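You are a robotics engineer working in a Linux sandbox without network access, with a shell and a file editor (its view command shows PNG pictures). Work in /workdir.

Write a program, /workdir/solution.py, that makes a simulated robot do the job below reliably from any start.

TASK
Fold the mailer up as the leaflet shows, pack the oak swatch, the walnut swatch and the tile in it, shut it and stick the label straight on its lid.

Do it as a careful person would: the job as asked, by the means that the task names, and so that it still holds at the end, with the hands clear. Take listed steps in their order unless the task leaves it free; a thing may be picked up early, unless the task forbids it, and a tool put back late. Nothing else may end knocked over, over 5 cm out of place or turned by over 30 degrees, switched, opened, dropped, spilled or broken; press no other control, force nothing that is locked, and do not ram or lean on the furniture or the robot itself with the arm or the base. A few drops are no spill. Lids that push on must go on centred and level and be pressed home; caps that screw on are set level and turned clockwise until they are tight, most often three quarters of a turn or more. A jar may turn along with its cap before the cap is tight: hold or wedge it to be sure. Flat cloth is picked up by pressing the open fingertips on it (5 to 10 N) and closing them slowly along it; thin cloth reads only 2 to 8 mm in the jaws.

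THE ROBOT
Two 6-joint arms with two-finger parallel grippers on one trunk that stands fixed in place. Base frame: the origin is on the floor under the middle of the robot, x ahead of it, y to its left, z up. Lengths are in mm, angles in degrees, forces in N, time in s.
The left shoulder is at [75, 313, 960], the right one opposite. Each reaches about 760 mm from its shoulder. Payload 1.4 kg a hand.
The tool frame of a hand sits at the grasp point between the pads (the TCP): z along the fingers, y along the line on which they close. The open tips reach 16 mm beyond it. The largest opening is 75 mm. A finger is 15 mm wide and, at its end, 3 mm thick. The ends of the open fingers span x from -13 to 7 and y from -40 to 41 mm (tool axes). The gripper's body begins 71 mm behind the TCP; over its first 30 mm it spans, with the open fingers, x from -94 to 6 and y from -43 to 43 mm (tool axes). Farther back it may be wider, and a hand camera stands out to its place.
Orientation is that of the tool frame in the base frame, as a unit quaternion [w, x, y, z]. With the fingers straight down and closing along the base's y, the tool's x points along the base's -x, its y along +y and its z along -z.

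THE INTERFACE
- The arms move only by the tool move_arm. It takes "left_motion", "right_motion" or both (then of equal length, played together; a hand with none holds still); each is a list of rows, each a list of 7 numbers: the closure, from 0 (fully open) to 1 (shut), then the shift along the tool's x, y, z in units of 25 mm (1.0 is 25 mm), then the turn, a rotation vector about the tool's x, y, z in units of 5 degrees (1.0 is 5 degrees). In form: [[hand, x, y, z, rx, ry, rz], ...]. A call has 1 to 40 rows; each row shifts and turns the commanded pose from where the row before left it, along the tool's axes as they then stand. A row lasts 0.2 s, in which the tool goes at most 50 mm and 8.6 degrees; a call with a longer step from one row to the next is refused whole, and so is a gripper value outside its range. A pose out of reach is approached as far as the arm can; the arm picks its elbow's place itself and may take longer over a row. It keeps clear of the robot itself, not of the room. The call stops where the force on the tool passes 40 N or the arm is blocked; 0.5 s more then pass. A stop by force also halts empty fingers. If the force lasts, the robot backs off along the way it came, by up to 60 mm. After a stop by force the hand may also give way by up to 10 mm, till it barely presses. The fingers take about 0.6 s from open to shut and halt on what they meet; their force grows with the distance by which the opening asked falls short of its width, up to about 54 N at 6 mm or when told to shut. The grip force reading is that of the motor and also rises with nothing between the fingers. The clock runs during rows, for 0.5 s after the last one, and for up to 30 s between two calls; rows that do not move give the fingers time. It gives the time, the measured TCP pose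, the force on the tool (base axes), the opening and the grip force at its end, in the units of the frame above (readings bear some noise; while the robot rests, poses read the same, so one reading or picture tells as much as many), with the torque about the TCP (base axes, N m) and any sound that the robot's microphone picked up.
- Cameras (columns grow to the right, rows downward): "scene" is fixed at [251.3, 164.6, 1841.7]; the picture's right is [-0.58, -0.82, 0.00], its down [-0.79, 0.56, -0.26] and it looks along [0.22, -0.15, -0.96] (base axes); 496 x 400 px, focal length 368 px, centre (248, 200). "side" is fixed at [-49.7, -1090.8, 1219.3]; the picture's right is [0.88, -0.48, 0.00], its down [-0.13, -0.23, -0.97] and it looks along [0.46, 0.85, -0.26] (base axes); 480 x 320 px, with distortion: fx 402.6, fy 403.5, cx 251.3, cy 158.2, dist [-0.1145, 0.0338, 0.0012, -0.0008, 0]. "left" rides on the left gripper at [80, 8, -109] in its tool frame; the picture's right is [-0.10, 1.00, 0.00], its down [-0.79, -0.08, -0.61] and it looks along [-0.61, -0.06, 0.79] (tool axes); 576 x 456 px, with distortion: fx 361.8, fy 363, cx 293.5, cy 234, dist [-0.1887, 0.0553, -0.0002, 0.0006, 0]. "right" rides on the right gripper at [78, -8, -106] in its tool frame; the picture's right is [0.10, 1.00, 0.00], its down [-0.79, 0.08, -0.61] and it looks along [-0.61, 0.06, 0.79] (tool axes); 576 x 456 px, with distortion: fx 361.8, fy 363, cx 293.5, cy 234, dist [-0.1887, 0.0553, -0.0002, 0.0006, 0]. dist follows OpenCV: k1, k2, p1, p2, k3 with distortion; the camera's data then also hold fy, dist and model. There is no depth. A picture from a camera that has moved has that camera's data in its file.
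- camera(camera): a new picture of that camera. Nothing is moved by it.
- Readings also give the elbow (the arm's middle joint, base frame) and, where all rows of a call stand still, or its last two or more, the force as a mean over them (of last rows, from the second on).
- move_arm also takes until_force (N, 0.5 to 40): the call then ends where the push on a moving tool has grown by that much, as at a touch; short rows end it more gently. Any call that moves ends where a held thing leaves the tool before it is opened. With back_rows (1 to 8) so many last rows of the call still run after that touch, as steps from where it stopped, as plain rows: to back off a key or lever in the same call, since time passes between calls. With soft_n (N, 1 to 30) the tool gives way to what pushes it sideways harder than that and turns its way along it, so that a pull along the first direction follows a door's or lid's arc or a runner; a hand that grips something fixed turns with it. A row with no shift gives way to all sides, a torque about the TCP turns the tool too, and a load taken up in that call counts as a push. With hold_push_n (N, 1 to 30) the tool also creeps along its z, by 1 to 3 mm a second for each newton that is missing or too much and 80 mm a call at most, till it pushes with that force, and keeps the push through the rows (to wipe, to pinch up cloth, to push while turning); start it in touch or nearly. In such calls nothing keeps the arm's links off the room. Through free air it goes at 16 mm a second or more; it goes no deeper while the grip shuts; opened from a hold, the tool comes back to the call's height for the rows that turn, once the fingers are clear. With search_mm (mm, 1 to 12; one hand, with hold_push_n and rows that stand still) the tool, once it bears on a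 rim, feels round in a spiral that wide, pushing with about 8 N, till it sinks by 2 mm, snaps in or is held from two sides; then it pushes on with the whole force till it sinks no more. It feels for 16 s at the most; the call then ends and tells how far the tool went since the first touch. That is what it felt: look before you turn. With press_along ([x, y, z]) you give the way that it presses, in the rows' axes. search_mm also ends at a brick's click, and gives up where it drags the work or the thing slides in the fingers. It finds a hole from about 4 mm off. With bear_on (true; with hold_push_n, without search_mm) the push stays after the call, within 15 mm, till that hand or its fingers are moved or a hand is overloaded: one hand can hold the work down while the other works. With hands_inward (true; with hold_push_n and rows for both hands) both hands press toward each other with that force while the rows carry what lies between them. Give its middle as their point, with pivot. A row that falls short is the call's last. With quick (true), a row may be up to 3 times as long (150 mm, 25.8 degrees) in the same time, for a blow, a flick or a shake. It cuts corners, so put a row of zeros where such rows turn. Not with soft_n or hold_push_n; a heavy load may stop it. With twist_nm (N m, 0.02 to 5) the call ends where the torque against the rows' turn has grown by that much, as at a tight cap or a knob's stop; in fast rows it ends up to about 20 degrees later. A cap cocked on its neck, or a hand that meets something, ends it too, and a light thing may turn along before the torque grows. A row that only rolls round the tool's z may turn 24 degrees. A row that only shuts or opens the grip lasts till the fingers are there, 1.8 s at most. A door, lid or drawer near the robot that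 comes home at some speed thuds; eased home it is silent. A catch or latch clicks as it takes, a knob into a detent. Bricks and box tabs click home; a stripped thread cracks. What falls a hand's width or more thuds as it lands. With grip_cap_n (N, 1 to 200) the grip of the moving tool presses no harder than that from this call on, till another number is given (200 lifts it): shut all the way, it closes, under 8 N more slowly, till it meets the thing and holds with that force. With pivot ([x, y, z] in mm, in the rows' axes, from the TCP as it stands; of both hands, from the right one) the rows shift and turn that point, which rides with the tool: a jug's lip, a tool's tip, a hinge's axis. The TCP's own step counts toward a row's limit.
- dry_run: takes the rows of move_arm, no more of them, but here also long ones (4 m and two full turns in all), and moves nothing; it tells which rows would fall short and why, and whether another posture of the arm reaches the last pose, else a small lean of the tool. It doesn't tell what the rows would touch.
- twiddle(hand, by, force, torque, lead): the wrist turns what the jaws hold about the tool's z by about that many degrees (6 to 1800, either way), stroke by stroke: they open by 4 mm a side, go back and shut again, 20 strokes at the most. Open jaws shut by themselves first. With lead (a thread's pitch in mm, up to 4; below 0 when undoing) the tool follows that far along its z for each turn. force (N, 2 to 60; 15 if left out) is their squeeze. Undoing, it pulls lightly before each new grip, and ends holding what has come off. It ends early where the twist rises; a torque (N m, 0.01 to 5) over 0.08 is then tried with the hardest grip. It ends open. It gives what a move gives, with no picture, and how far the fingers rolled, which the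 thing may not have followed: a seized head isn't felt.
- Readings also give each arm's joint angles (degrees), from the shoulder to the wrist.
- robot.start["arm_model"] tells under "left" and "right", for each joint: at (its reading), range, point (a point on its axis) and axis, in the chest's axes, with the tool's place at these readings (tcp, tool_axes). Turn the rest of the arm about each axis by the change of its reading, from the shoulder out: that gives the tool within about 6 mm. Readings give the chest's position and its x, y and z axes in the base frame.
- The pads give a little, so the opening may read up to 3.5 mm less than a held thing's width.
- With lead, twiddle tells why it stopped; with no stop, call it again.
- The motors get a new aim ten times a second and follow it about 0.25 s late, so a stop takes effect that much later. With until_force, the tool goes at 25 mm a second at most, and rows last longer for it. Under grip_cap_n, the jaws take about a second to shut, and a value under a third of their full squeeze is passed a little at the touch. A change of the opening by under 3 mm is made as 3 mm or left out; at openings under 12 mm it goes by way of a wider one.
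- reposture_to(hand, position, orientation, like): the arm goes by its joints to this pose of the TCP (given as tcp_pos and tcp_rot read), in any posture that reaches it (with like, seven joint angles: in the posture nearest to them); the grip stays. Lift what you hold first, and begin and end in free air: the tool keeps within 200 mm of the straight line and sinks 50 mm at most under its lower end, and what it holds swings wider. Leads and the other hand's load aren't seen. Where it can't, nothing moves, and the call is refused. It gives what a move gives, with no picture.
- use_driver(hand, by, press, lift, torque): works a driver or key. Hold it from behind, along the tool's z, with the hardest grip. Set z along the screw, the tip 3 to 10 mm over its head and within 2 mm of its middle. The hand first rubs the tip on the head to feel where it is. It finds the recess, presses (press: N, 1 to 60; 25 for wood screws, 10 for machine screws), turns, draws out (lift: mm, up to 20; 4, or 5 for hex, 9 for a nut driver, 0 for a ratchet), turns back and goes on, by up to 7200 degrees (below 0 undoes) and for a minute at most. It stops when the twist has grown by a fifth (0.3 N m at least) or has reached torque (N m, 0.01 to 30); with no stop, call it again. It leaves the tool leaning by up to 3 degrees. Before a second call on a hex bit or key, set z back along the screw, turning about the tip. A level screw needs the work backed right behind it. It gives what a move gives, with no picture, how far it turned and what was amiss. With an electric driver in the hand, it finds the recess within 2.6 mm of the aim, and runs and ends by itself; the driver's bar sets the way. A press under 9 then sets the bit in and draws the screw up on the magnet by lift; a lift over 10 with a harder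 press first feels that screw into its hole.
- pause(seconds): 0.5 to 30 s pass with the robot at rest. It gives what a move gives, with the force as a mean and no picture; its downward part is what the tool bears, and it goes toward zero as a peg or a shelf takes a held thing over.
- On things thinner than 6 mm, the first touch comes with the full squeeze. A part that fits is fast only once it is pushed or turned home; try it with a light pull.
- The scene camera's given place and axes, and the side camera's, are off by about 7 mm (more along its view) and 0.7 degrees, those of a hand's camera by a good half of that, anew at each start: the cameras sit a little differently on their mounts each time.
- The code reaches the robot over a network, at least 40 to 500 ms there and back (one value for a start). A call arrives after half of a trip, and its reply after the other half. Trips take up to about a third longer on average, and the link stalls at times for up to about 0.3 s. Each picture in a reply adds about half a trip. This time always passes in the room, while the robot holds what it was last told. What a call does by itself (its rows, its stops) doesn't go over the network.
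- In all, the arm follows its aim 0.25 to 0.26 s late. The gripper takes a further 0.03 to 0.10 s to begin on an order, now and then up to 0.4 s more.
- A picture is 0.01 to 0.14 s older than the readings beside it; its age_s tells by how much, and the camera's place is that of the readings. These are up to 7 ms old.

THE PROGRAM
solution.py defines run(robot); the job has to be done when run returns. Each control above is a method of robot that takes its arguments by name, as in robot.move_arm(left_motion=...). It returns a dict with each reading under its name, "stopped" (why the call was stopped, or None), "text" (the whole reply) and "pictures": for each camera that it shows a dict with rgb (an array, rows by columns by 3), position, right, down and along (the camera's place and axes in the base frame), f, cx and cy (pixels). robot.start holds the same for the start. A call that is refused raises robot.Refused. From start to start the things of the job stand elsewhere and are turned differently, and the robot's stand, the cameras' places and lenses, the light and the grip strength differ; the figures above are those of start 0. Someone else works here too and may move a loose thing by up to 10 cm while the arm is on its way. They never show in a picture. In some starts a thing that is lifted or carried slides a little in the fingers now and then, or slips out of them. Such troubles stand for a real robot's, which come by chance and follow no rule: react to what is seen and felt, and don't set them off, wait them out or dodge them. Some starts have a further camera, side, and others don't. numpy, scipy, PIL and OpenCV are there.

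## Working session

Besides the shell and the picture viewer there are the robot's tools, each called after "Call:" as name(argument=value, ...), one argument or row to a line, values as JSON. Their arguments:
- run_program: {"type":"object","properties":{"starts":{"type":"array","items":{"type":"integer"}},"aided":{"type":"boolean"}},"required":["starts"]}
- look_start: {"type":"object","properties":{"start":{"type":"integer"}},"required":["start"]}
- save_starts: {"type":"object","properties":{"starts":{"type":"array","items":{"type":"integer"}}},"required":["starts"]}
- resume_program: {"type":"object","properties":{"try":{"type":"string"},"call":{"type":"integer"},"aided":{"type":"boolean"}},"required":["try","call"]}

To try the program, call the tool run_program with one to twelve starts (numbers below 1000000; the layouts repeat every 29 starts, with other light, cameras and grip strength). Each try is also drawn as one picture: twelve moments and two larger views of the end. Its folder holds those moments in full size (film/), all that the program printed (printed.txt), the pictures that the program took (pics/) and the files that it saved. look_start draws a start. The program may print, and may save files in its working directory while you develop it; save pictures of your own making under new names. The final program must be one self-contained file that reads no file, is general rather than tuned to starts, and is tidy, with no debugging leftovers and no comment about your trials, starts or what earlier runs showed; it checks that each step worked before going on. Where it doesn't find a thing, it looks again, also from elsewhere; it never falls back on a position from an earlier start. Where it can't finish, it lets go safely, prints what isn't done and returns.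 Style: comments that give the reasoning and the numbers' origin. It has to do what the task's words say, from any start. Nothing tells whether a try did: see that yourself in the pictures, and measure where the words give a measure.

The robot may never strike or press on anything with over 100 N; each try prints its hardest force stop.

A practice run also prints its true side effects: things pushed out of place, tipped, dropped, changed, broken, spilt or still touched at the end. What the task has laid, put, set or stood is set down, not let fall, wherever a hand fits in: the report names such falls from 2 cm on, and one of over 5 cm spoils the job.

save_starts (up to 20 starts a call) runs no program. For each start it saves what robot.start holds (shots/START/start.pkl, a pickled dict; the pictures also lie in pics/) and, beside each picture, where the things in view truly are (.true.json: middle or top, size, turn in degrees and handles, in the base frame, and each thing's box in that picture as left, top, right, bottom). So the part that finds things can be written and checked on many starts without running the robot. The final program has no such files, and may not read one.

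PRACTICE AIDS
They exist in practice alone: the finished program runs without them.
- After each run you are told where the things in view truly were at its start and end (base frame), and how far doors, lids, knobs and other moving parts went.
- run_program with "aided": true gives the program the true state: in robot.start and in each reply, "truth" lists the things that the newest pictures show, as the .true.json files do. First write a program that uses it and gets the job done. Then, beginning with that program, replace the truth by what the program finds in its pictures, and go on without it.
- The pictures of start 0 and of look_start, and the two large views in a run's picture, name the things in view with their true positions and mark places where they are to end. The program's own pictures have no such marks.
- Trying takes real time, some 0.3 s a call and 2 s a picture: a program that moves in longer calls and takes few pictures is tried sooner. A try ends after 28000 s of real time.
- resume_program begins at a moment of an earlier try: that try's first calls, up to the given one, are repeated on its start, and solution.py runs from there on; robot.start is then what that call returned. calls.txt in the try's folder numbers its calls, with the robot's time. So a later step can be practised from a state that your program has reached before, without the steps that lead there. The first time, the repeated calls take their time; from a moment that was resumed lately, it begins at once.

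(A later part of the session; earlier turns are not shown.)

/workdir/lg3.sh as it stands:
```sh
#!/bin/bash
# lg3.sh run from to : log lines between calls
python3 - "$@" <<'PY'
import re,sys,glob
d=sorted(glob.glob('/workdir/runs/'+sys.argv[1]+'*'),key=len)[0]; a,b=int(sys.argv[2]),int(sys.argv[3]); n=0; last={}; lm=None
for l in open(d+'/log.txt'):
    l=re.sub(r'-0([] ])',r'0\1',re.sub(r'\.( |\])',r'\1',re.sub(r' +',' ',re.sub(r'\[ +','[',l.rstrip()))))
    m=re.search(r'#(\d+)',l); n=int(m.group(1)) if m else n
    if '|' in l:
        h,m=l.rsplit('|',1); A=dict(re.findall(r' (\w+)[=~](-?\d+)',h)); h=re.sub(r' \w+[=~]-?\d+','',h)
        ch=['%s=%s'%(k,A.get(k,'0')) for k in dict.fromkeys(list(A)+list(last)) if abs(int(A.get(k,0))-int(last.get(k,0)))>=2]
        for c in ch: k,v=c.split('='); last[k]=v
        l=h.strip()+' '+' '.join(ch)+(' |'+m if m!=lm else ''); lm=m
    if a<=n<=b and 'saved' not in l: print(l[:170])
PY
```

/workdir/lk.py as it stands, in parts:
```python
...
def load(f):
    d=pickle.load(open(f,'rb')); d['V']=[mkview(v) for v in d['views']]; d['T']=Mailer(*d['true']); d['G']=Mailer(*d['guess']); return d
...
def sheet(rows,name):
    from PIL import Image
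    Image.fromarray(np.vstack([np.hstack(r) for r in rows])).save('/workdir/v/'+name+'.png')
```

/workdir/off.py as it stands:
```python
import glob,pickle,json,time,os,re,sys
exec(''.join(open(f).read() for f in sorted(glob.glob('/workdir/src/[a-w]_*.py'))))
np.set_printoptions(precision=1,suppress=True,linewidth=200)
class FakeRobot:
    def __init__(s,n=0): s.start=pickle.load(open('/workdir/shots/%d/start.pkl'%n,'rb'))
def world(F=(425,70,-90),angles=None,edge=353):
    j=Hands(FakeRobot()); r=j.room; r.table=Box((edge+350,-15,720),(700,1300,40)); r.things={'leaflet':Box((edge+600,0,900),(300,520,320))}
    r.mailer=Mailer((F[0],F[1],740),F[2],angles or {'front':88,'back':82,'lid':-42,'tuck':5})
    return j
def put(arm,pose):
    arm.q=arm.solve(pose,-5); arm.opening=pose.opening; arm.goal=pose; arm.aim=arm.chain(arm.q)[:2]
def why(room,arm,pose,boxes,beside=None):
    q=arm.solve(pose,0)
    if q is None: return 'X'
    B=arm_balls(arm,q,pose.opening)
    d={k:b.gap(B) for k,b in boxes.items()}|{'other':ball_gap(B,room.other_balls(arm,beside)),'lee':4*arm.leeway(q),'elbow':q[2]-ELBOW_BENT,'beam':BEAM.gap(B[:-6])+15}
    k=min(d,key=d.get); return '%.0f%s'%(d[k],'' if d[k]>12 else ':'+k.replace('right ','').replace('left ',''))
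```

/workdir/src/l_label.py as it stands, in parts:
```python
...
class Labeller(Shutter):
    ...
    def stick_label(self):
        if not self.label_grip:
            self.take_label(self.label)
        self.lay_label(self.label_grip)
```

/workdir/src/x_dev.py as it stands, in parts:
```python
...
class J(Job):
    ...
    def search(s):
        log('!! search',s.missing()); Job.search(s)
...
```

Call:
run_program(
  starts=[7,4,6,8,9,10],
  aided=true,
)

```text
start 7: the program ran to its end; ended at 1709 s after 896 calls; force stops 3, the hardest at 40 N; side effects: none; picture: runs/074_start7/film.png
truly, at the start (base frame, mm): mailer middle [376.0, -58.0, 741.0], turned -121.0 degrees; oak swatch middle [353.0, 210.0, 748.0], turned 81.0 degrees; mailer inside top [379.0, -60.0, 743.0], turned -121.0 degrees; walnut swatch middle [332.0, 355.0, 748.0], turned -31.0 degrees; tile middle [530.0, 293.0, 748.0], turned 12.0 degrees; label middle [475.0, -475.0, 815.0], turned -83.0 degrees; mailer right outer wall middle [311.0, -165.0, 741.0], turned to -0.0 degrees (shut 90.0, open 0.0); mailer right front ear middle [242.0, -112.0, 741.0], turned to -0.0 degrees (shut 90.0, open 0.0); mailer right wall top middle [293.0, -195.0, 741.0], turned to 0.0 degrees (shut 90.0, open 0.0); mailer front wall middle [301.0, -13.0, 741.0], turned to 0.0 degrees (shut 90.0, open 0.0); mailer left front ear middle [361.0, 85.0, 741.0], turned to -0.0 degrees (shut 90.0, open 0.0); mailer right back ear middle [391.0, -201.0, 741.0], turned to 0.0 degrees (shut 90.0, open 0.0); mailer right inner wall middle [276.0, -224.0, 741.0], turned to 0.0 degrees (shut 90.0, open 0.0); mailer back wall middle [451.0, -104.0, 741.0], turned to -0.0 degrees (shut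 90.0, open 0.0); mailer left inner wall middle [476.0, 108.0, 741.0], turned to 0.0 degrees (shut 90.0, open 0.0); mailer left wall top middle [458.0, 79.0, 741.0], turned to 0.0 degrees (shut 90.0, open 0.0)
truly, at the end (base frame, mm): mailer middle [390.0, 19.0, 741.0], turned -81.0 degrees; oak swatch middle [383.0, 66.0, 751.0], turned -171.0 degrees; mailer inside top [394.0, 19.0, 743.0], turned -81.0 degrees; walnut swatch middle [398.0, -25.0, 751.0], turned 9.0 degrees; tile middle [396.0, 21.0, 751.0], turned 9.0 degrees; label middle [391.0, 0.0, 804.0], turned -80.0 degrees; mailer left wall top middle [375.0, 108.0, 805.0], turned to 88.5 degrees (shut 90.0, open 0.0); mailer left outer wall middle [374.0, 111.0, 773.0], turned to 89.6 degrees (shut 90.0, open 0.0); mailer right wall top middle [404.0, -70.0, 805.0], turned to 87.1 degrees (shut 90.0, open 0.0); mailer left front ear middle [344.0, 102.0, 772.0], turned to 89.5 degrees (shut 90.0, open 0.0); mailer left lid wing middle [377.0, 98.0, 779.0], turned to 93.7 degrees (shut 90.0, open 0.0); mailer left inner wall middle [376.0, 104.0, 774.0], turned to 90.8 degrees (shut 90.0, open 0.0); mailer left back ear middle [405.0, 113.0, 771.0], turned to 89.5 degrees (shut 90.0, open 0.0); mailer right front ear middle [373.0, -75.0, 772.0], turned to 89.5 degrees (shut 90.0, open 0.0); mailer right outer wall middle [405.0, -74.0, 773.0], turned to 89.6 degrees (shut 90.0, open 0.0); mailer right inner wall middle [404.0, -67.0, 774.0], turned to 92.3 degrees (shut 90.0, open 0.0)
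truly, parts that move: mailer right outer wall turns from 90 (shut) to 0 (open) degrees: -0 at the start, -6.7 to 90.4 on the way, 89.6 at the end; mailer right front ear turns from 90 (shut) to 0 (open) degrees: -0 at the start, -20.4 to 148.2 on the way, 89.5 at the end; mailer right wall top turns from 90 (shut) to 0 (open) degrees: 0 at the start, -0.3 to 99.2 on the way, 87.1 at the end; mailer front wall turns from 90 (shut) to 0 (open) degrees: 0 at the start, 0 to 143.8 on the way, 89.3 at the end; mailer left front ear turns from 90 (shut) to 0 (open) degrees: -0 at the start, -20.4 to 148.2 on the way, 89.5 at the end; mailer right back ear turns from 90 (shut) to 0 (open) degrees: 0 at the start, -11.6 to 148.1 on the way, 89.5 at the end; mailer right inner wall turns from 90 (shut) to 0 (open) degrees: 0 at the start, 0 to 110.3 on the way, 92.3 at the end; mailer back wall turns from 90 (shut) to 0 (open) degrees: -0 at the start, -0.2 to 144.3 on the way, 91.1 at the end

start 4: the program ran to its end; ended at 1857 s after 891 calls; force stops 1, the hardest at 40 N; side effects: none; picture: runs/074_start4/film.png
truly, at the start (base frame, mm): mailer middle [488.0, -71.0, 741.0], turned 48.0 degrees; oak swatch middle [540.0, 180.0, 748.0], turned -146.0 degrees; mailer inside top [485.0, -68.0, 743.0], turned 48.0 degrees; walnut swatch middle [460.0, 264.0, 748.0], turned 175.0 degrees; tile middle [311.0, 367.0, 748.0], turned 3.0 degrees; label middle [301.0, -338.0, 815.0], turned -86.0 degrees; label feeder middle [349.0, -335.0, 777.0], turned -86.0 degrees; mailer left inner wall middle [359.0, -216.0, 741.0], turned to 0.0 degrees (shut 90.0, open 0.0); mailer left wall top middle [382.0, -190.0, 741.0], turned to 0.0 degrees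 (shut 90.0, open 0.0); mailer left front ear middle [476.0, -214.0, 741.0], turned to -0.0 degrees (shut 90.0, open 0.0); mailer left outer wall middle [405.0, -164.0, 741.0], turned to -0.0 degrees (shut 90.0, open 0.0); mailer left back ear middle [347.0, -99.0, 741.0], turned to 0.0 degrees (shut 90.0, open 0.0)
truly, at the end (base frame, mm): mailer middle [385.0, 27.0, 741.0], turned -88.0 degrees; oak swatch middle [390.0, 78.0, 751.0], turned 179.0 degrees; mailer inside top [389.0, 27.0, 743.0], turned -88.0 degrees; walnut swatch middle [382.0, -14.0, 751.0], turned 180.0 degrees; tile middle [384.0, 32.0, 751.0], turned -1.0 degrees; label middle [388.0, 4.0, 804.0], turned -84.0 degrees; label feeder middle [348.0, -335.0, 777.0], turned -87.0 degrees; mailer left wall top middle [381.0, 117.0, 805.0], turned to 82.0 degrees (shut 90.0, open 0.0); mailer left outer wall middle [381.0, 120.0, 773.0], turned to 89.6 degrees (shut 90.0, open 0.0); mailer left front ear middle [349.0, 116.0, 772.0], turned to 89.5 degrees (shut 90.0, open 0.0); mailer left inner wall middle [381.0, 113.0, 774.0], turned to 97.3 degrees (shut 90.0, open 0.0); mailer left lid wing middle [383.0, 108.0, 779.0], turned to 93.5 degrees (shut 90.0, open 0.0); mailer right wall top middle [388.0, -63.0, 805.0], turned to 85.3 degrees (shut 90.0, open 0.0); mailer left back ear middle [412.0, 118.0, 771.0], turned to 89.5 degrees (shut 90.0, open 0.0); mailer right front ear middle [356.0, -64.0, 772.0], turned to 89.5 degrees (shut 90.0, open 0.0); mailer right outer wall middle [388.0, -67.0, 773.0], turned to 89.6 degrees (shut 90.0, open 0.0)
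truly, parts that move: mailer left inner wall turns from 90 (shut) to 0 (open) degrees: 0 at the start, 0 to 109.5 on the way, 97.3 at the end; mailer left wall top turns from 90 (shut) to 0 (open) degrees: 0 at the start, -0.4 to 98.8 on the way, 82 at the end; mailer left front ear turns from 90 (shut) to 0 (open) degrees: -0 at the start, -17.3 to 148.1 on the way, 89.5 at the end; mailer left outer wall turns from 90 (shut) to 0 (open) degrees: -0 at the start, -4.5 to 90.4 on the way, 89.6 at the end; mailer left back ear turns from 90 (shut) to 0 (open) degrees: 0 at the start, -21 to 148.3 on the way, 89.5 at the end; mailer tuck flap turns from 90 (shut) to 0 (open) degrees: -0 at the start, -0 to 144 on the way, 88.4 at the end; mailer right lid wing turns from 90 (shut) to 0 (open) degrees: 0 at the start, -2 to 161.2 on the way, 92.5 at the end; mailer lid turns from 90 (shut) to 0 (open) degrees: -0 at the start, -83.5 to 91.4 on the way, 91.2 at the end

start 6: the program ran to its end; ended at 1783 s after 844 calls; force stops 2, the hardest at 40 N; side effects: none; picture: runs/074_start6/film.png
truly, at the start (base frame, mm): mailer middle [353.0, -87.0, 741.0], turned -90.0 degrees; oak swatch middle [472.0, 144.0, 748.0], turned 164.0 degrees; mailer inside top [357.0, -87.0, 743.0], turned -90.0 degrees; walnut swatch middle [390.0, 321.0, 748.0], turned 22.0 degrees; tile middle [452.0, 429.0, 748.0], turned 110.0 degrees; label middle [459.0, -435.0, 815.0], turned -99.0 degrees; mailer left inner wall middle [352.0, 107.0, 741.0], turned to 0.0 degrees (shut 90.0, open 0.0); mailer left wall top middle [352.0, 73.0, 741.0], turned to 0.0 degrees (shut 90.0, open 0.0); mailer left outer wall middle [352.0, 38.0, 741.0], turned to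 -0.0 degrees (shut 90.0, open 0.0); mailer left back ear middle [439.0, 29.0, 741.0], turned to 0.0 degrees (shut 90.0, open 0.0); mailer left front ear middle [265.0, 28.0, 741.0], turned to -0.0 degrees (shut 90.0, open 0.0); mailer left lid wing middle [527.0, 19.0, 741.0], turned to 0.0 degrees (shut 90.0, open 0.0); mailer right inner wall middle [354.0, -281.0, 741.0], turned to 0.0 degrees (shut 90.0, open 0.0); label feeder middle [506.0, -442.0, 777.0], turned -99.0 degrees; mailer right wall top middle [354.0, -247.0, 741.0], turned to 0.0 degrees (shut 90.0, open 0.0); mailer right front ear middle [267.0, -202.0, 741.0], turned to -0.0 degrees (shut 90.0, open 0.0)
truly, at the end (base frame, mm): mailer middle [391.0, -4.0, 741.0], turned -88.0 degrees; oak swatch middle [395.0, 47.0, 751.0], turned 178.0 degrees; mailer inside top [395.0, -4.0, 743.0], turned -88.0 degrees; walnut swatch middle [392.0, -46.0, 751.0], turned -2.0 degrees; tile middle [394.0, 1.0, 751.0], turned 178.0 degrees; label middle [386.0, -19.0, 804.0], turned -87.0 degrees; mailer left wall top middle [388.0, 86.0, 804.0], turned to 90.8 degrees (shut 90.0, open 0.0); mailer right wall top middle [395.0, -94.0, 804.0], turned to 91.8 degrees (shut 90.0, open 0.0); mailer left front ear middle [356.0, 85.0, 772.0], turned to 89.5 degrees (shut 90.0, open 0.0); mailer left outer wall middle [387.0, 89.0, 773.0], turned to 89.6 degrees (shut 90.0, open 0.0); mailer right front ear middle [363.0, -95.0, 772.0], turned to 89.5 degrees (shut 90.0, open 0.0); mailer left lid wing middle [389.0, 77.0, 779.0], turned to 92.5 degrees (shut 90.0, open 0.0); mailer right outer wall middle [395.0, -97.0, 773.0], turned to 89.6 degrees (shut 90.0, open 0.0); mailer left inner wall middle [388.0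, 82.0, 773.0], turned to 88.6 degrees (shut 90.0, open 0.0); mailer right lid wing middle [395.0, -85.0, 779.0], turned to 91.4 degrees (shut 90.0, open 0.0); mailer right inner wall middle [395.0, -90.0, 773.0], turned to 87.6 degrees (shut 90.0, open 0.0)
truly, parts that move: mailer left inner wall turns from 90 (shut) to 0 (open) degrees: 0 at the start, 0 to 106.2 on the way, 88.6 at the end; mailer left wall top turns from 90 (shut) to 0 (open) degrees: 0 at the start, -0.4 to 99.1 on the way, 90.8 at the end; mailer left outer wall turns from 90 (shut) to 0 (open) degrees: -0 at the start, -7.6 to 90.4 on the way, 89.6 at the end; mailer left back ear turns from 90 (shut) to 0 (open) degrees: 0 at the start, -20.9 to 149 on the way, 89.5 at the end; mailer left front ear turns from 90 (shut) to 0 (open) degrees: -0 at the start, -26.7 to 148.8 on the way, 89.5 at the end; mailer left lid wing turns from 90 (shut) to 0 (open) degrees: 0 at the start, -2.1 to 158 on the way, 92.5 at the end; mailer right inner wall turns from 90 (shut) to 0 (open) degrees: 0 at the start, -0.1 to 110.6 on the way, 87.6 at the end; mailer right wall top turns from 90 (shut) to 0 (open) degrees: 0 at the start, -0.4 to 99.6 on the way, 91.8 at the end

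start 8: the program ran to its end; ended at 1927 s after 854 calls; force stops 2, the hardest at 40 N; side effects: none; picture: runs/074_start8/film.png
truly, at the start (base frame, mm): mailer middle [418.0, -44.0, 741.0], turned 106.0 degrees; oak swatch middle [356.0, 430.0, 748.0], turned 83.0 degrees; mailer inside top [414.0, -45.0, 743.0], turned 106.0 degrees; walnut swatch middle [443.0, 360.0, 748.0], turned -114.0 degrees; tile middle [631.0, 408.0, 748.0], turned 109.0 degrees; label middle [540.0, -312.0, 815.0], turned -86.0 degrees; mailer right inner wall middle [364.0, 143.0, 741.0], turned to 0.0 degrees (shut 90.0, open 0.0); mailer right wall top middle [374.0, 110.0, 741.0], turned to 0.0 degrees (shut 90.0, open 0.0); mailer right outer wall middle [383.0, 76.0, 741.0], turned to -0.0 degrees (shut 90.0, open 0.0); mailer right back ear middle [303.0, 43.0, 741.0], turned to 0.0 degrees (shut 90.0, open 0.0); mailer right front ear middle [469.0, 91.0, 741.0], turned to -0.0 degrees (shut 90.0, open 0.0); mailer left lid wing middle [279.0, -193.0, 741.0], turned to 0.0 degrees (shut 90.0, open 0.0); mailer right lid wing middle [221.0, 9.0, 741.0], turned to 0.0 degrees (shut 90.0, open 0.0); mailer left back ear middle [366.0, -178.0, 741.0], turned to 0.0 degrees (shut 90.0, open 0.0); mailer left inner wall middle [472.0, -230.0, 741.0], turned to 0.0 degrees (shut 90.0, open 0.0); mailer back wall middle [333.0, -68.0, 741.0], turned to -0.0 degrees (shut 90.0, open 0.0)
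truly, at the end (base frame, mm): mailer middle [393.0, 11.0, 741.0], turned -88.0 degrees; oak swatch middle [395.0, 63.0, 751.0], turned -2.0 degrees; mailer inside top [397.0, 11.0, 743.0], turned -88.0 degrees; walnut swatch middle [390.0, -29.0, 751.0], turned 179.0 degrees; tile middle [397.0, 17.0, 751.0], turned 178.0 degrees; label middle [390.0, -11.0, 804.0], turned -88.0 degrees; mailer left wall top middle [390.0, 101.0, 805.0], turned to 89.5 degrees (shut 90.0, open 0.0); mailer left front ear middle [358.0, 100.0, 772.0], turned to 89.5 degrees (shut 90.0, open 0.0); mailer right wall top middle [396.0, -79.0, 805.0], turned to 90.1 degrees (shut 90.0, open 0.0); mailer left outer wall middle [390.0, 105.0, 773.0], turned to 89.6 degrees (shut 90.0, open 0.0); mailer left lid wing middle [391.0, 92.0, 779.0], turned to 93.7 degrees (shut 90.0, open 0.0); mailer left inner wall middle [390.0, 98.0, 774.0], turned to 89.9 degrees (shut 90.0, open 0.0); mailer left back ear middle [421.0, 102.0, 771.0], turned to 89.5 degrees (shut 90.0, open 0.0); mailer right front ear middle [364.0, -80.0, 772.0], turned to 89.5 degrees (shut 90.0, open 0.0); mailer right outer wall middle [396.0, -82.0, 773.0], turned to 89.6 degrees (shut 90.0, open 0.0); mailer right lid wing middle [397.0, -70.0, 779.0], turned to 92.5 degrees (shut 90.0, open 0.0)
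truly, parts that move: mailer right inner wall turns from 90 (shut) to 0 (open) degrees: 0 at the start, 0 to 104.4 on the way, 89.3 at the end; mailer right wall top turns from 90 (shut) to 0 (open) degrees: 0 at the start, -0.4 to 99.2 on the way, 90.1 at the end; mailer right outer wall turns from 90 (shut) to 0 (open) degrees: -0 at the start, -7.7 to 90.4 on the way, 89.6 at the end; mailer right back ear turns from 90 (shut) to 0 (open) degrees: 0 at the start, -11.3 to 148 on the way, 89.5 at the end; mailer right front ear turns from 90 (shut) to 0 (open) degrees: -0 at the start, -21 to 148.6 on the way, 89.5 at the end; mailer left lid wing turns from 90 (shut) to 0 (open) degrees: 0 at the start, -1.8 to 159.1 on the way, 93.7 at the end; mailer right lid wing turns from 90 (shut) to 0 (open) degrees: 0 at the start, -1.7 to 156.8 on the way, 92.5 at the end; mailer left back ear turns from 90 (shut) to 0 (open) degrees: 0 at the start, -20.9 to 148.5 on the way, 89.5 at the end

start 9: the program ran to its end; ended at 1870 s after 856 calls; force stops 4, the hardest at 40 N; side effects: none; picture: runs/074_start9/film.png
truly, at the start (base frame, mm): mailer middle [488.0, -27.0, 741.0], turned -120.0 degrees; oak swatch middle [575.0, 254.0, 748.0], turned 124.0 degrees; mailer inside top [491.0, -29.0, 743.0], turned -120.0 degrees; walnut swatch middle [573.0, 358.0, 748.0], turned 172.0 degrees; tile middle [481.0, 295.0, 748.0], turned -107.0 degrees; label middle [529.0, -373.0, 815.0], turned -91.0 degrees; mailer right front ear middle [355.0, -83.0, 741.0], turned to -0.0 degrees (shut 90.0, open 0.0); mailer right wall top middle [408.0, -165.0, 741.0], turned to 0.0 degrees (shut 90.0, open 0.0); mailer right inner wall middle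 [390.0, -195.0, 741.0], turned to 0.0 degrees (shut 90.0, open 0.0); mailer right outer wall middle [425.0, -135.0, 741.0], turned to -0.0 degrees (shut 90.0, open 0.0); mailer front wall middle [412.0, 17.0, 741.0], turned to 0.0 degrees (shut 90.0, open 0.0); mailer right back ear middle [505.0, -170.0, 741.0], turned to 0.0 degrees (shut 90.0, open 0.0); mailer back wall middle [564.0, -71.0, 741.0], turned to -0.0 degrees (shut 90.0, open 0.0); mailer left front ear middle [471.0, 116.0, 741.0], turned to -0.0 degrees (shut 90.0, open 0.0); mailer right lid wing middle [586.0, -206.0, 741.0], turned to 0.0 degrees (shut 90.0, open 0.0); mailer left outer wall middle [551.0, 81.0, 741.0], turned to -0.0 degrees (shut 90.0, open 0.0)
truly, at the end (base frame, mm): mailer middle [404.0, 15.0, 741.0], turned -89.0 degrees; oak swatch middle [404.0, 64.0, 751.0], turned -180.0 degrees; mailer inside top [408.0, 15.0, 743.0], turned -89.0 degrees; walnut swatch middle [409.0, -28.0, 751.0], turned -180.0 degrees; tile middle [408.0, 18.0, 751.0], turned -180.0 degrees; label middle [402.0, -3.0, 804.0], turned -88.0 degrees; mailer left wall top middle [402.0, 105.0, 805.0], turned to 88.5 degrees (shut 90.0, open 0.0); mailer left front ear middle [370.0, 104.0, 772.0], turned to 89.5 degrees (shut 90.0, open 0.0); mailer left outer wall middle [402.0, 108.0, 773.0], turned to 89.6 degrees (shut 90.0, open 0.0); mailer left lid wing middle [403.0, 96.0, 779.0], turned to 92.1 degrees (shut 90.0, open 0.0); mailer right wall top middle [406.0, -75.0, 805.0], turned to 85.6 degrees (shut 90.0, open 0.0); mailer left inner wall middle [402.0, 101.0, 774.0], turned to 90.8 degrees (shut 90.0, open 0.0); mailer left back ear middle [433.0, 106.0, 771.0], turned to 89.5 degrees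 (shut 90.0, open 0.0); mailer right front ear middle [374.0, -76.0, 772.0], turned to 89.5 degrees (shut 90.0, open 0.0); mailer right outer wall middle [406.0, -79.0, 773.0], turned to 89.6 degrees (shut 90.0, open 0.0); mailer right inner wall middle [406.0, -71.0, 774.0], turned to 93.7 degrees (shut 90.0, open 0.0)
truly, parts that move: mailer right front ear turns from 90 (shut) to 0 (open) degrees: -0 at the start, -17.2 to 148.8 on the way, 89.5 at the end; mailer right wall top turns from 90 (shut) to 0 (open) degrees: 0 at the start, -0.4 to 98.7 on the way, 85.6 at the end; mailer right inner wall turns from 90 (shut) to 0 (open) degrees: 0 at the start, -0.1 to 108.9 on the way, 93.7 at the end; mailer right outer wall turns from 90 (shut) to 0 (open) degrees: -0 at the start, -5.9 to 90.4 on the way, 89.6 at the end; mailer front wall turns from 90 (shut) to 0 (open) degrees: 0 at the start, 0 to 142.6 on the way, 89.2 at the end; mailer right back ear turns from 90 (shut) to 0 (open) degrees: 0 at the start, -8.7 to 148 on the way, 89.5 at the end; mailer back wall turns from 90 (shut) to 0 (open) degrees: -0 at the start, -0.1 to 142.6 on the way, 91.2 at the end; mailer left front ear turns from 90 (shut) to 0 (open) degrees: -0 at the start, -17.2 to 147.7 on the way, 89.5 at the end

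start 10: the program ran to its end; ended at 1756 s after 889 calls; force stops 4, the hardest at 40 N; side effects: none; picture: runs/074_start10/film.png
truly, at the start (base frame, mm): mailer middle [475.0, -44.0, 741.0], turned -124.0 degrees; oak swatch middle [687.0, 202.0, 748.0], turned 2.0 degrees; mailer inside top [478.0, -46.0, 743.0], turned -124.0 degrees; walnut swatch middle [526.0, 241.0, 748.0], turned 177.0 degrees; tile middle [435.0, 189.0, 748.0], turned -83.0 degrees; label middle [541.0, -441.0, 815.0], turned -106.0 degrees; mailer right front ear middle [339.0, -92.0, 741.0], turned to -0.0 degrees (shut 90.0, open 0.0); mailer right wall top middle [386.0, -177.0, 741.0], turned to 0.0 degrees (shut 90.0, open 0.0); mailer right inner wall middle [367.0, -206.0, 741.0], turned to 0.0 degrees (shut 90.0, open 0.0); mailer right outer wall middle [405.0, -148.0, 741.0], turned to -0.0 degrees (shut 90.0, open 0.0); mailer front wall middle [402.0, 4.0, 741.0], turned to 0.0 degrees (shut 90.0, open 0.0); mailer right back ear middle [483.0, -188.0, 741.0], turned to 0.0 degrees (shut 90.0, open 0.0); mailer left front ear middle [466.0, 100.0, 741.0], turned to -0.0 degrees (shut 90.0, open 0.0); mailer back wall middle [548.0, -93.0, 741.0], turned to -0.0 degrees (shut 90.0, open 0.0); mailer left outer wall middle [544.0, 60.0, 741.0], turned to -0.0 degrees (shut 90.0, open 0.0); mailer right lid wing middle [562.0, -229.0, 741.0], turned to 0.0 degrees (shut 90.0, open 0.0)
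truly, at the end (base frame, mm): mailer middle [391.0, 22.0, 741.0], turned -88.0 degrees; oak swatch middle [387.0, 74.0, 751.0], turned -3.0 degrees; mailer inside top [395.0, 23.0, 743.0], turned -88.0 degrees; walnut swatch middle [389.0, -18.0, 751.0], turned 177.0 degrees; tile middle [396.0, 28.0, 751.0], turned -3.0 degrees; label middle [389.0, 5.0, 804.0], turned -88.0 degrees; mailer left wall top middle [389.0, 113.0, 805.0], turned to 89.5 degrees (shut 90.0, open 0.0); mailer left front ear middle [357.0, 112.0, 772.0], turned to 89.5 degrees (shut 90.0, open 0.0); mailer left outer wall middle [388.0, 116.0, 773.0], turned to 89.6 degrees (shut 90.0, open 0.0); mailer left lid wing middle [390.0, 104.0, 779.0], turned to 91.8 degrees (shut 90.0, open 0.0); mailer left inner wall middle [389.0, 109.0, 774.0], turned to 89.8 degrees (shut 90.0, open 0.0); mailer right wall top middle [394.0, -68.0, 805.0], turned to 88.0 degrees (shut 90.0, open 0.0); mailer left back ear middle [419.0, 113.0, 771.0], turned to 89.5 degrees (shut 90.0, open 0.0); mailer right front ear middle [362.0, -69.0, 772.0], turned to 89.5 degrees (shut 90.0, open 0.0); mailer right outer wall middle [394.0, -71.0, 773.0], turned to 89.6 degrees (shut 90.0, open 0.0); mailer right lid wing middle [394.0, -59.0, 779.0], turned to 92.0 degrees (shut 90.0, open 0.0)
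truly, parts that move: mailer right front ear turns from 90 (shut) to 0 (open) degrees: -0 at the start, -20.2 to 147.9 on the way, 89.5 at the end; mailer right wall top turns from 90 (shut) to 0 (open) degrees: 0 at the start, -0.4 to 99.6 on the way, 88 at the end; mailer right inner wall turns from 90 (shut) to 0 (open) degrees: 0 at the start, 0 to 110.2 on the way, 91.3 at the end; mailer right outer wall turns from 90 (shut) to 0 (open) degrees: -0 at the start, -8.9 to 90.4 on the way, 89.6 at the end; mailer front wall turns from 90 (shut) to 0 (open) degrees: 0 at the start, 0 to 143.7 on the way, 89.3 at the end; mailer right back ear turns from 90 (shut) to 0 (open) degrees: 0 at the start, -8.3 to 148.4 on the way, 89.5 at the end; mailer left front ear turns from 90 (shut) to 0 (open) degrees: -0 at the start, -20.2 to 149.3 on the way, 89.5 at the end; mailer back wall turns from 90 (shut) to 0 (open) degrees: -0 at the start, -0.1 to 142.8 on the way, 91.1 at the end
Trying to set the tile aside: the tile has been moved.
```

```bash
cd /workdir && ./lg4.sh
```

```text
== 074_start10
== cal [470 -44 740] y236 edge 290 ; #58 set walnut ; #78 set tile <trouble #80 tile has been moved> ; #87 set tile ; #110 slide F118l  off[-4, 15, -8]; #127 set oak ; #150 slide ; #166 slide  off[1, 11, 2]; #182 slide F190l  off[15, 11, -3]; #199 lift front 's edge F=16; #218 front F=85 RFe=-8 LFe=-8; #255 lift tuck 's edge tuck=18; #275 back B=77 lid=-45 tuck=8 RBe=-7 LBe=-7; #306 carry B=70 off[-4, -10, 0]; #325 right ears B=77 RFe=89 RBe=89; #367 left ears LFe=89 LBe=90; #410 roll left B=90 Lo=90 Lt=90 Li=90; #465 roll right F=90 Ro=90 Rt=90 Ri=90; #513 pack oak  <o[-47 -2]>; #554 pack walnut  <w[49 4]>; #585 pack tile  <t[1 7]>; #619 push samples together  <o[-51 -2] w[43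 -1] t[-3 7]>; #652 raise lid lid=-6 Rw=3; #678 left wing Lw=93; #708 right wing Rw=93; #740 tuck tuck=83; #769 shut lid lid=93 Rw=90 Lw=90; #796 lay label on lid; == slip [0 0 0] 0.0  <laid[16 -1]0.0>; #838 press label on F850l F875l  <laid[16 -1]0.2>; == DONE; == calls 889 cpu 288
== 074_start4
== cal [479 -77 740] y48 edge 186 ; #58 set oak ; #79 set walnut ; #100 set tile ; #118 slide  off[16, -18, 8]; #133 slide  off[12, -8, 6]; #147 lift front 's edge F=15; #166 front F=85 RFe=-6 LFe=-6; #209 lift tuck 's edge tuck=18; #230 back F239l B=77 lid=-45 tuck=8 RBe=-9 LBe=-10; #258 carry B=72 RBe=-12; #276 right ears B=78 lid=-48 RFe=89 RBe=90 Rw=-3; #318 left ears LFe=88 LBe=88; #357 roll left B=91 Lo=90 Lt=90 Li=90 off[4, -10, 3]; #413 carry F=88; #431 roll right Ro=90 Rt=90 Ri=90; #483 carry ; #510 pack oak  <o[-47 2]>; #545 pack walnut  <w[49 2]>; #583 pack tile  <t[1 1]>; #614 push samples together  <o[-51 2] w[41 -4] t[-5 -1]>; #649 raise lid lid=-5 Rw=3; #674 left wing Lw=94; #707 right wing Rw=94; #741 tuck tuck=84; #773 shut lid lid=93 Rw=90 Lw=90; #799 lay label on lid; == slip [0 0 0] 0.0  <laid[22 2]3.0>; #845 press label on  off[-5, -8, -1] <laid[22 2]3.3>; == DONE; == calls 891 cpu 294
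== 074_start6
== cal [349 -82 741] y271 edge 190 ; #58 set oak ; #76 set walnut ; #96 slide ; #111 slide ; #126 slide  off[-9, 4, -4]; #141 lift front 's edge F=16; #161 front F=86 RFe=-12 LFe=-12; #199 lift tuck 's edge tuck=18 Lw=-3; #218 back F226l B=77 lid=-45 tuck=7 RBe=-8 LBe=-10; #247 carry B=73 Lw=0; #263 right ears B=78 RFe=89 RBe=89; #305 left ears LFe=89 LBe=89; #346 roll left B=89 Lo=90 Lt=90 Li=90; #395 roll right F=90 Ro=90 Rt=90 Ri=90; #443 pack oak Rw=-3 <o[-47 5]>; #484 pack walnut  <w[49 5]>; #519 pack tile  <t[3 5]>; #548 push samples together  <o[-51 4] w[43 0] t[-3 3]>; #581 raise lid lid=-5 tuck=10 Rw=3; #606 carry ; #631 left wing Lw=93; #667 right wing Rw=92; #701 tuck tuck=82; #729 shut lid lid=92 tuck=85 Lw=90; #758 lay label on lid; == slip [0 0 0] 0.0  <laid[15 -3]0.6>; #796 press label on F828l  <laid[15 -3]0.5>; == DONE; == calls 844 cpu 289
== 074_start7
== cal [365 -67 741] y238 edge 230  <search ['walnut swatch']>; #69 set oak ; #89 set walnut ; #109 set tile ; #129 slide ; #143 slide ; #157 slide ; #172 slide F180l  off[4, 9, 1]; #188 lift front 's edge F=17; #210 front F=85 RFe=-8 LFe=-8; #249 lift tuck 's edge tuck=18; #271 back B=78 lid=-46 tuck=7 RBe=-9 LBe=-11; #301 carry B=72 off[0, -9, 0]; #320 right ears B=78 RFe=88 RBe=89; #363 left ears tuck=10 LFe=89 LBe=89; #405 roll left B=92 Lo=90 Lt=90 Li=90; #460 roll right F=90 Ro=90 Rt=90 Ri=90; #510 pack oak  <o[-48 -3]>; #550 pack walnut  <w[49 1]>; #587 pack tile  <t[0 7]>; #622 push samples together  <o[-47 -1] w[45 -3] t[0 7]>; #658 raise lid lid=-4 Rw=3; #686 left wing Lw=94; #718 right wing Rw=95; #747 tuck tuck=81; #779 shut lid lid=93 tuck=85 Rw=90 Lw=90; #806 lay label on lid; == slip [0 0 0] 0.0  <laid[20 0]0.2>; #846 press label on F857l F862l  <laid[20 0]0.3>; == DONE; == calls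 896 cpu 299
== 074_start8
== cal [421 -44 738] y106 edge 246 ; #58 set walnut ; #76 set tile ; #97 slide ; #112 slide ; #127 slide ; #143 lift front 's edge F=16; #164 front F=86 RFe=-8 LFe=-7; #206 lift tuck 's edge tuck=18; #227 back F236l B=78 lid=-43 RBe=-9 Rw=-4 LBe=-10 Lw=-6 tuck=0 <tuck-10>; #256 carry B=71 tuck=10 Rw=-1 Lw=0; #276 right ears B=78 lid=-47 RFe=89 RBe=89; #320 left ears LFe=88 LBe=89 Lw=-3; #363 roll left B=92 Lo=90 Lt=90 Li=90; #417 roll right F=90 Ro=90 Rt=90 Ri=90; #467 pack oak  <o[-45 4]>; #507 pack walnut  <w[51 2]>; #547 pack tile  <t[1 5]>; #578 push samples together  <o[-51 1] w[41 -5] t[-3 3]>; #615 raise lid lid=-5 Rw=3 Lw=0; #640 left wing Lw=94; #676 right wing Rw=93; #711 tuck tuck=83; #740 shut lid lid=93 Rw=90 Lw=90; #766 lay label on lid; == slip [0 0 0] 0.0  <laid[22 -3]0.4>; #807 press label on F816l  <laid[21 -4]0.2>; == DONE; == calls 854 cpu 293
== 074_start9
== cal [471 -26 743] y240 edge 326 ; #58 set oak ; #79 set tile ; #99 slide ; #113 slide ; #128 slide  off[3, 9, -6]; #143 slide F150l ; #159 lift front 's edge F=15 Lw=-3; #178 front F=84 RFe=-5 LFe=-7; #217 lift tuck 's edge tuck=17; #239 back F249l B=77 lid=-44 tuck=6 RBe=-6 LBe=-5 Lw=0; #271 carry B=70 tuck=9 LFe=-4; #289 right ears B=77 lid=-47 RFe=89 RBe=89; #333 left ears LFe=88 LBe=89; #373 roll left F=87 B=91 Lo=90 Lt=90 Li=90; #428 roll right F=90 Ro=90 Rt=90 Ri=90; #480 pack oak  <o[-49 1]>; #520 pack walnut  <w[49 5]>; #557 pack tile  <t[-1 5]>; #584 push samples together  <o[-49 0] w[43 4] t[-1 5]>; #621 raise lid lid=-5 Rw=3; #646 left wing Lw=93; #680 right wing Rw=94; #710 tuck tuck=83; #740 shut lid lid=93 Rw=90 Lw=90; #767 lay label on lid; == slip [0 0 0] 0.0  <laid[18 -1]-0.2>; #806 press label on F837l F840l  <laid[18 -1]-0.2>; == DONE; == calls 856 cpu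 277
09:22
```

View /workdir/runs/074_start4/film.png

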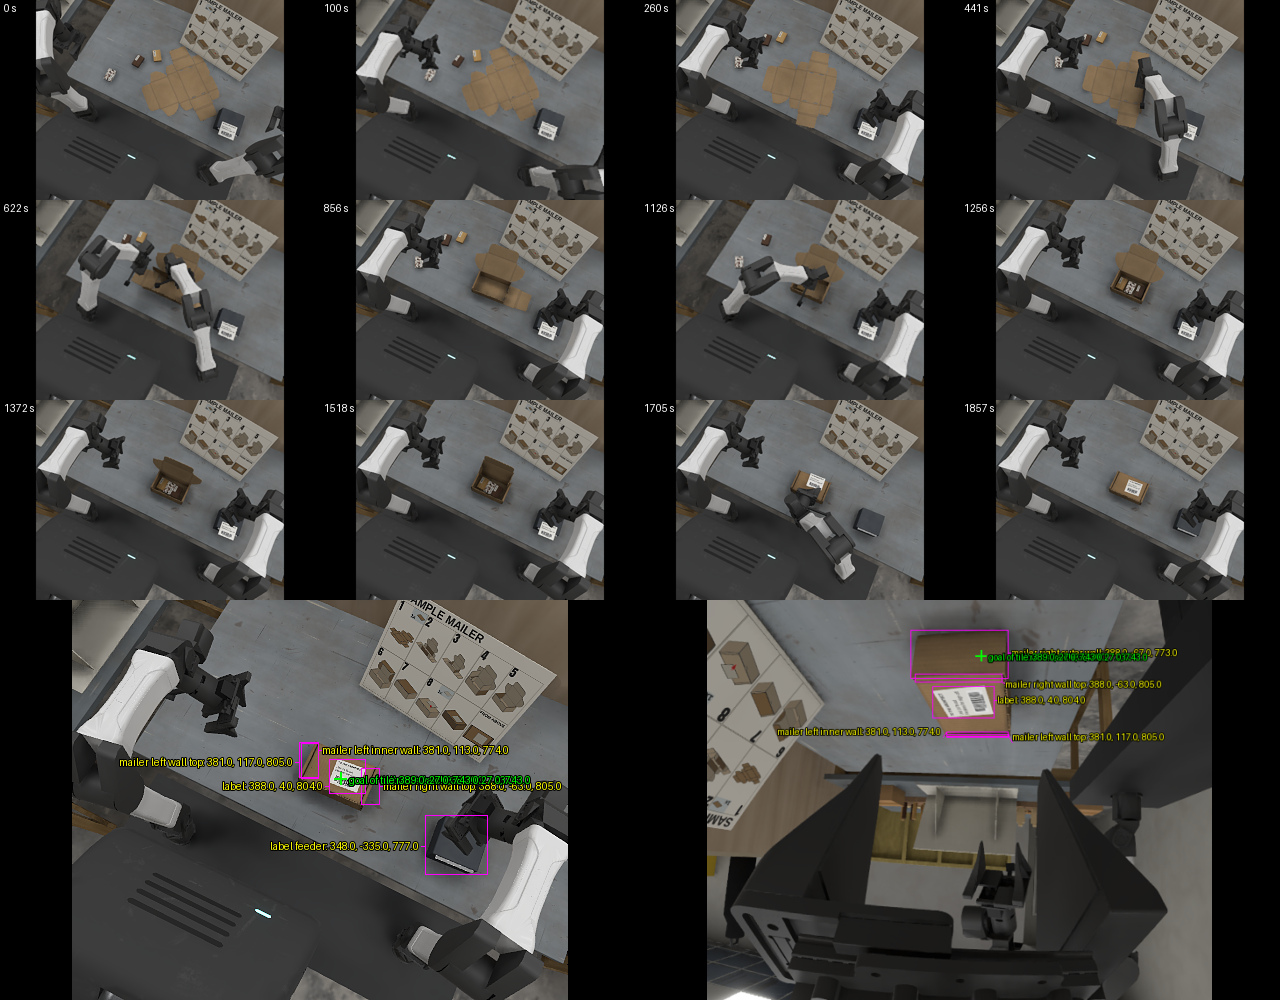

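```bash
cd /workdir && ./lg3.sh 074_start7 852 864 | cut -c1-200; cat > lb1.py <<'EOF'
from lk import *
rows=[]
for f in sorted(glob.glob('runs/074_*/in_*stick_label.pkl')):
    d=pickle.load(open(f,'rb')); print(f,[(v['cam'],v['n']) for v in d['views']])
    rows.append([cv2.resize(v['data']['rgb'][:300,100:500],(300,225),interpolation=cv2.INTER_AREA) for v in d['views'] if v['cam']=='left'][:2])
rows=[r+[r[0]*0]*(2-len(r)) for r in rows if r]
sheet([rows[i]+rows[i+1] for i in range(0,len(rows)-1,2)],'lb1')
EOF
python3 lb1.py
```

```text
#852 settled l [25 5 76] e[1 0 0] F[-1 -2 0] o0 
#853 smooth_label l [24 3 69] e[-1 -2 1] F[0 0 14] o0 
#854 smooth_label l [24 3 83] e[0 -1 -7] F[1 2 0] o0 lid=83 tuck=96
#855 smooth_label l [24 29 70] e[0 1 3] F[0 0 12] o0 lid=91 tuck=89
#856 smooth_label l [23 30 82] e[-1 2 -8] F[2 1 0] o0 
!! #857 stopped stopped in row 11 (left hand): the force on the tool passed its limit at 40 N (the readings are from after the stop); the commanded pose is now the measur
#858 carry_on l [22 -20 68] e[-2 -1 0] F[-1 -1 13] o0 r [257 -91 239] e[0 0 0] F[1 0 0] o75 
#858 smooth_label l [22 -20 68] e[-2 -1 0] F[-1 -1 13] o0 
#859 smooth_label l [23 -18 82] e[-2 2 -7] F[1 0 -2] o0 
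#860 smooth_label l [40 4 69] e[0 0 1] F[-1 0 14] o0 
#861 smooth_label l [39 5 81] e[-1 1 -9] F[4 3 -1] o0 
!! #862 stopped stopped in row 8 (left hand): the force on the tool passed its limit at 40 N (the readings are from after the stop); the commanded pose is now the measure
#863 carry_on l [41 29 70] e[1 0 2] F[-1 -1 13] o0 r [258 -91 239] e[0 0 0] F[0 0 0] o75 
#863 smooth_label l [41 29 70] e[1 0 2] F[-1 -1 13] o0 
#864 smooth_label l [38 28 80] e[-1 0 -9] F[-3 -2 -1] o0 
runs/074_start10/in_827_stick_label.pkl [('scene', 814), ('left', 816), ('left', 818)]
runs/074_start4/in_834_stick_label.pkl [('scene', 819), ('left', 821), ('left', 823)]
runs/074_start6/in_785_stick_label.pkl [('scene', 771), ('left', 773), ('left', 775)]
runs/074_start7/in_835_stick_label.pkl [('scene', 821), ('left', 823), ('left', 825)]
runs/074_start8/in_796_stick_label.pkl [('scene', 779), ('left', 781), ('left', 783)]
runs/074_start9/in_795_stick_label.pkl [('scene', 782), ('left', 784), ('left', 786)]
```

View /workdir/v/lb1.png

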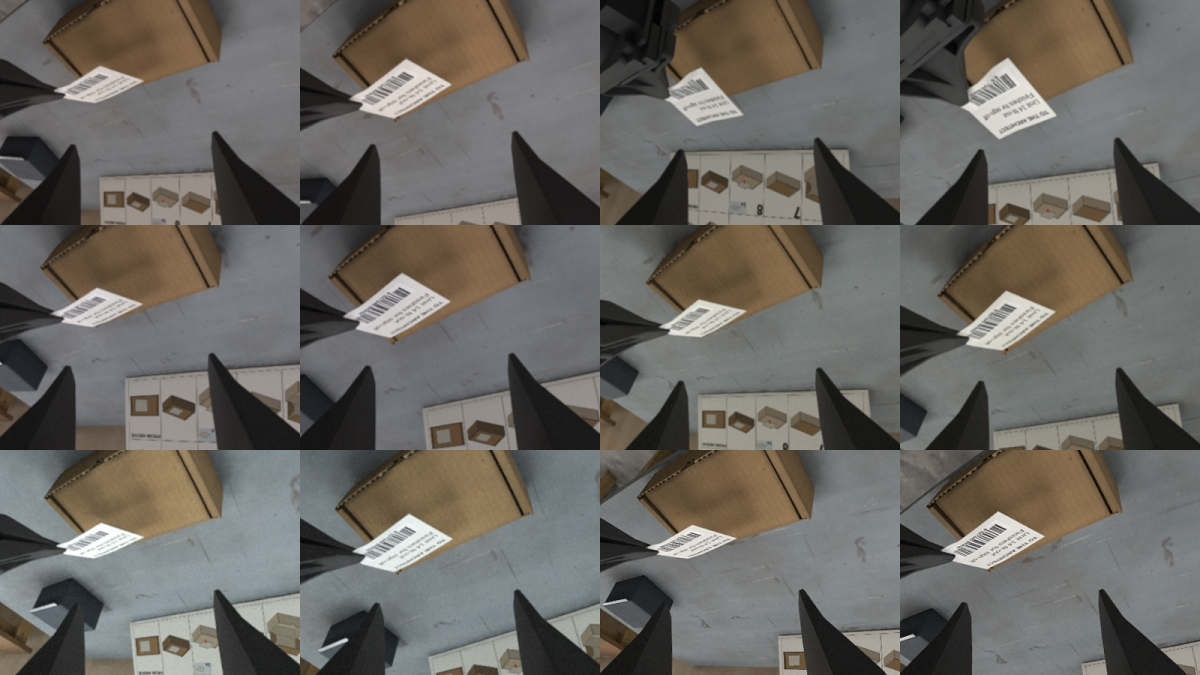

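```bash
cd /workdir && for s in 4 6 7 8 9 10; do echo -n "$s: "; awk '/>> .*shut the lid/{f=1} f' runs/074_start$s/log.txt | python3 -c "
import sys,re
last=None
for l in sys.stdin:
    m=re.search(r'^#(\d+) (\w+) l? ?.* lid([=~])(-?\d+)',l)
    if m and m[3]=='=' and int(m[4])>70 and (last is None or abs(int(m[4])-last)>1): last=int(m[4]); print('#%s %s %s;'%(m[1],m[2][:6],m[4]),end=' ')
print()"; done; cat lg3.sh | head -30; grep -n "smooth_label" runs/074_start7/log.txt | sed -n 1,6p | cut -c1-330
```

```text
4: #784 shut_l 74; #785 shut_l 88; #786 shut_l 91; #857 smooth 82; #858 smooth 91; #861 smooth 81; #862 smooth 91; #877 smooth 78; #878 smooth 91; 
6: #742 carry_ 74; #743 shut_l 76; #744 shut_l 88; #745 shut_l 91; #811 smooth 86; #812 smooth 91; #817 smooth 86; #818 smooth 91; #823 smooth 86; #824 smooth 91; 
7: #791 shut_l 75; #792 shut_l 88; #793 shut_l 91; #854 smooth 83; #855 smooth 91; #870 smooth 84; #871 smooth 91; 
8: #750 shut_l 73; #751 shut_l 76; #752 shut_l 88; #753 shut_l 91; #813 smooth 82; #814 smooth 91; #826 smooth 82; #827 smooth 91; #838 smooth 81; #839 smooth 91; 
9: #751 shut_l 73; #752 shut_l 76; #753 shut_l 88; #754 shut_l 91; #834 smooth 84; #835 smooth 91; #842 smooth 86; #843 smooth 91; 
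10: #780 shut_l 72; #782 shut_l 86; #783 shut_l 91; #847 smooth 83; #848 smooth 91; #856 smooth 78; #857 smooth 91; 
#!/bin/bash
# lg3.sh run from to : log lines between calls
python3 - "$@" <<'PY'
import re,sys,glob
d=sorted(glob.glob('/workdir/runs/'+sys.argv[1]+'*'),key=len)[0]; a,b=int(sys.argv[2]),int(sys.argv[3]); n=0; last={}; lm=None
for l in open(d+'/log.txt'):
    l=re.sub(r'-0([] ])',r'0\1',re.sub(r'\.( |\])',r'\1',re.sub(r' +',' ',re.sub(r'\[ +','[',l.rstrip()))))
    m=re.search(r'#(\d+)',l); n=int(m.group(1)) if m else n
    if '|' in l:
        h,m=l.rsplit('|',1); A=dict(re.findall(r' (\w+)[=~](-?\d+)',h)); h=re.sub(r' \w+[=~]-?\d+','',h)
        ch=['%s=%s'%(k,A.get(k,'0')) for k in dict.fromkeys(list(A)+list(last)) if abs(int(A.get(k,0))-int(last.get(k,0)))>=2]
        for c in ch: k,v=c.split('='); last[k]=v
        l=h.strip()+' '+' '.join(ch)+(' |'+m if m!=lm else ''); lm=m
    if a<=n<=b and 'saved' not in l: print(l[:170])
PY
460:#853 smooth_label l [24.  3. 69.] e[-1. -2.  1.] F[ 0.  0. 14.] o0 F=89 B=91 RFe=90 LFe~90 RBe=90 LBe~90 Ro=90 Lo~90 Rt=87 Lt~89 Ri=92 Li~91 lid=91 tuck=88 Rw=95 Lw~94 | 391 17 741 y-80 t0
461:#854 smooth_label l [24.  3. 83.] e[ 0. -1. -7.] F[ 1.  2. -0.] o0 F=89 B=91 RFe=90 LFe~90 RBe=90 LBe~90 Ro=90 Lo~90 Rt=87 Lt~89 Ri=92 Li~91 lid=83 tuck=96 Rw=95 Lw~94 | 391 17 741 y-80 t0
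462:#855 smooth_label l [24. 29. 70.] e[-0.  1.  3.] F[-0. -0. 12.] o0 F=89 B=91 RFe=90 LFe~90 RBe=90 LBe~90 Ro=90 Lo~90 Rt=87 Lt~89 Ri=92 Li~91 lid=91 tuck=89 Rw=95 Lw~94 | 391 17 741 y-80 t0
463:#856 smooth_label l [23. 30. 82.] e[-1.  2. -8.] F[ 2.  1. -0.] o0 F=89 B=91 RFe=90 LFe~90 RBe=90 LBe~90 Ro=90 Lo~90 Rt=87 Lt~89 Ri=92 Li~91 lid=91 tuck=88 Rw=95 Lw~94 | 391 17 741 y-80 t0
466:#858 smooth_label l [ 22. -20.  68.] e[-2. -1.  0.] F[-1. -1. 13.] o0 F=89 B=91 RFe=90 LFe~90 RBe=90 LBe~90 Ro=90 Lo~90 Rt=87 Lt~89 Ri=92 Li~91 lid=91 tuck=88 Rw=95 Lw~94 | 391 17 741 y-80 t0
467:#859 smooth_label l [ 23. -18.  82.] e[-2.  2. -7.] F[ 1.  0. -2.] o0 F=89 B=91 RFe=90 LFe~90 RBe=90 LBe~90 Ro=90 Lo~90 Rt=87 Lt~89 Ri=92 Li~91 lid=91 tuck=89 Rw=95 Lw~94 | 391 17 741 y-80 t0
```

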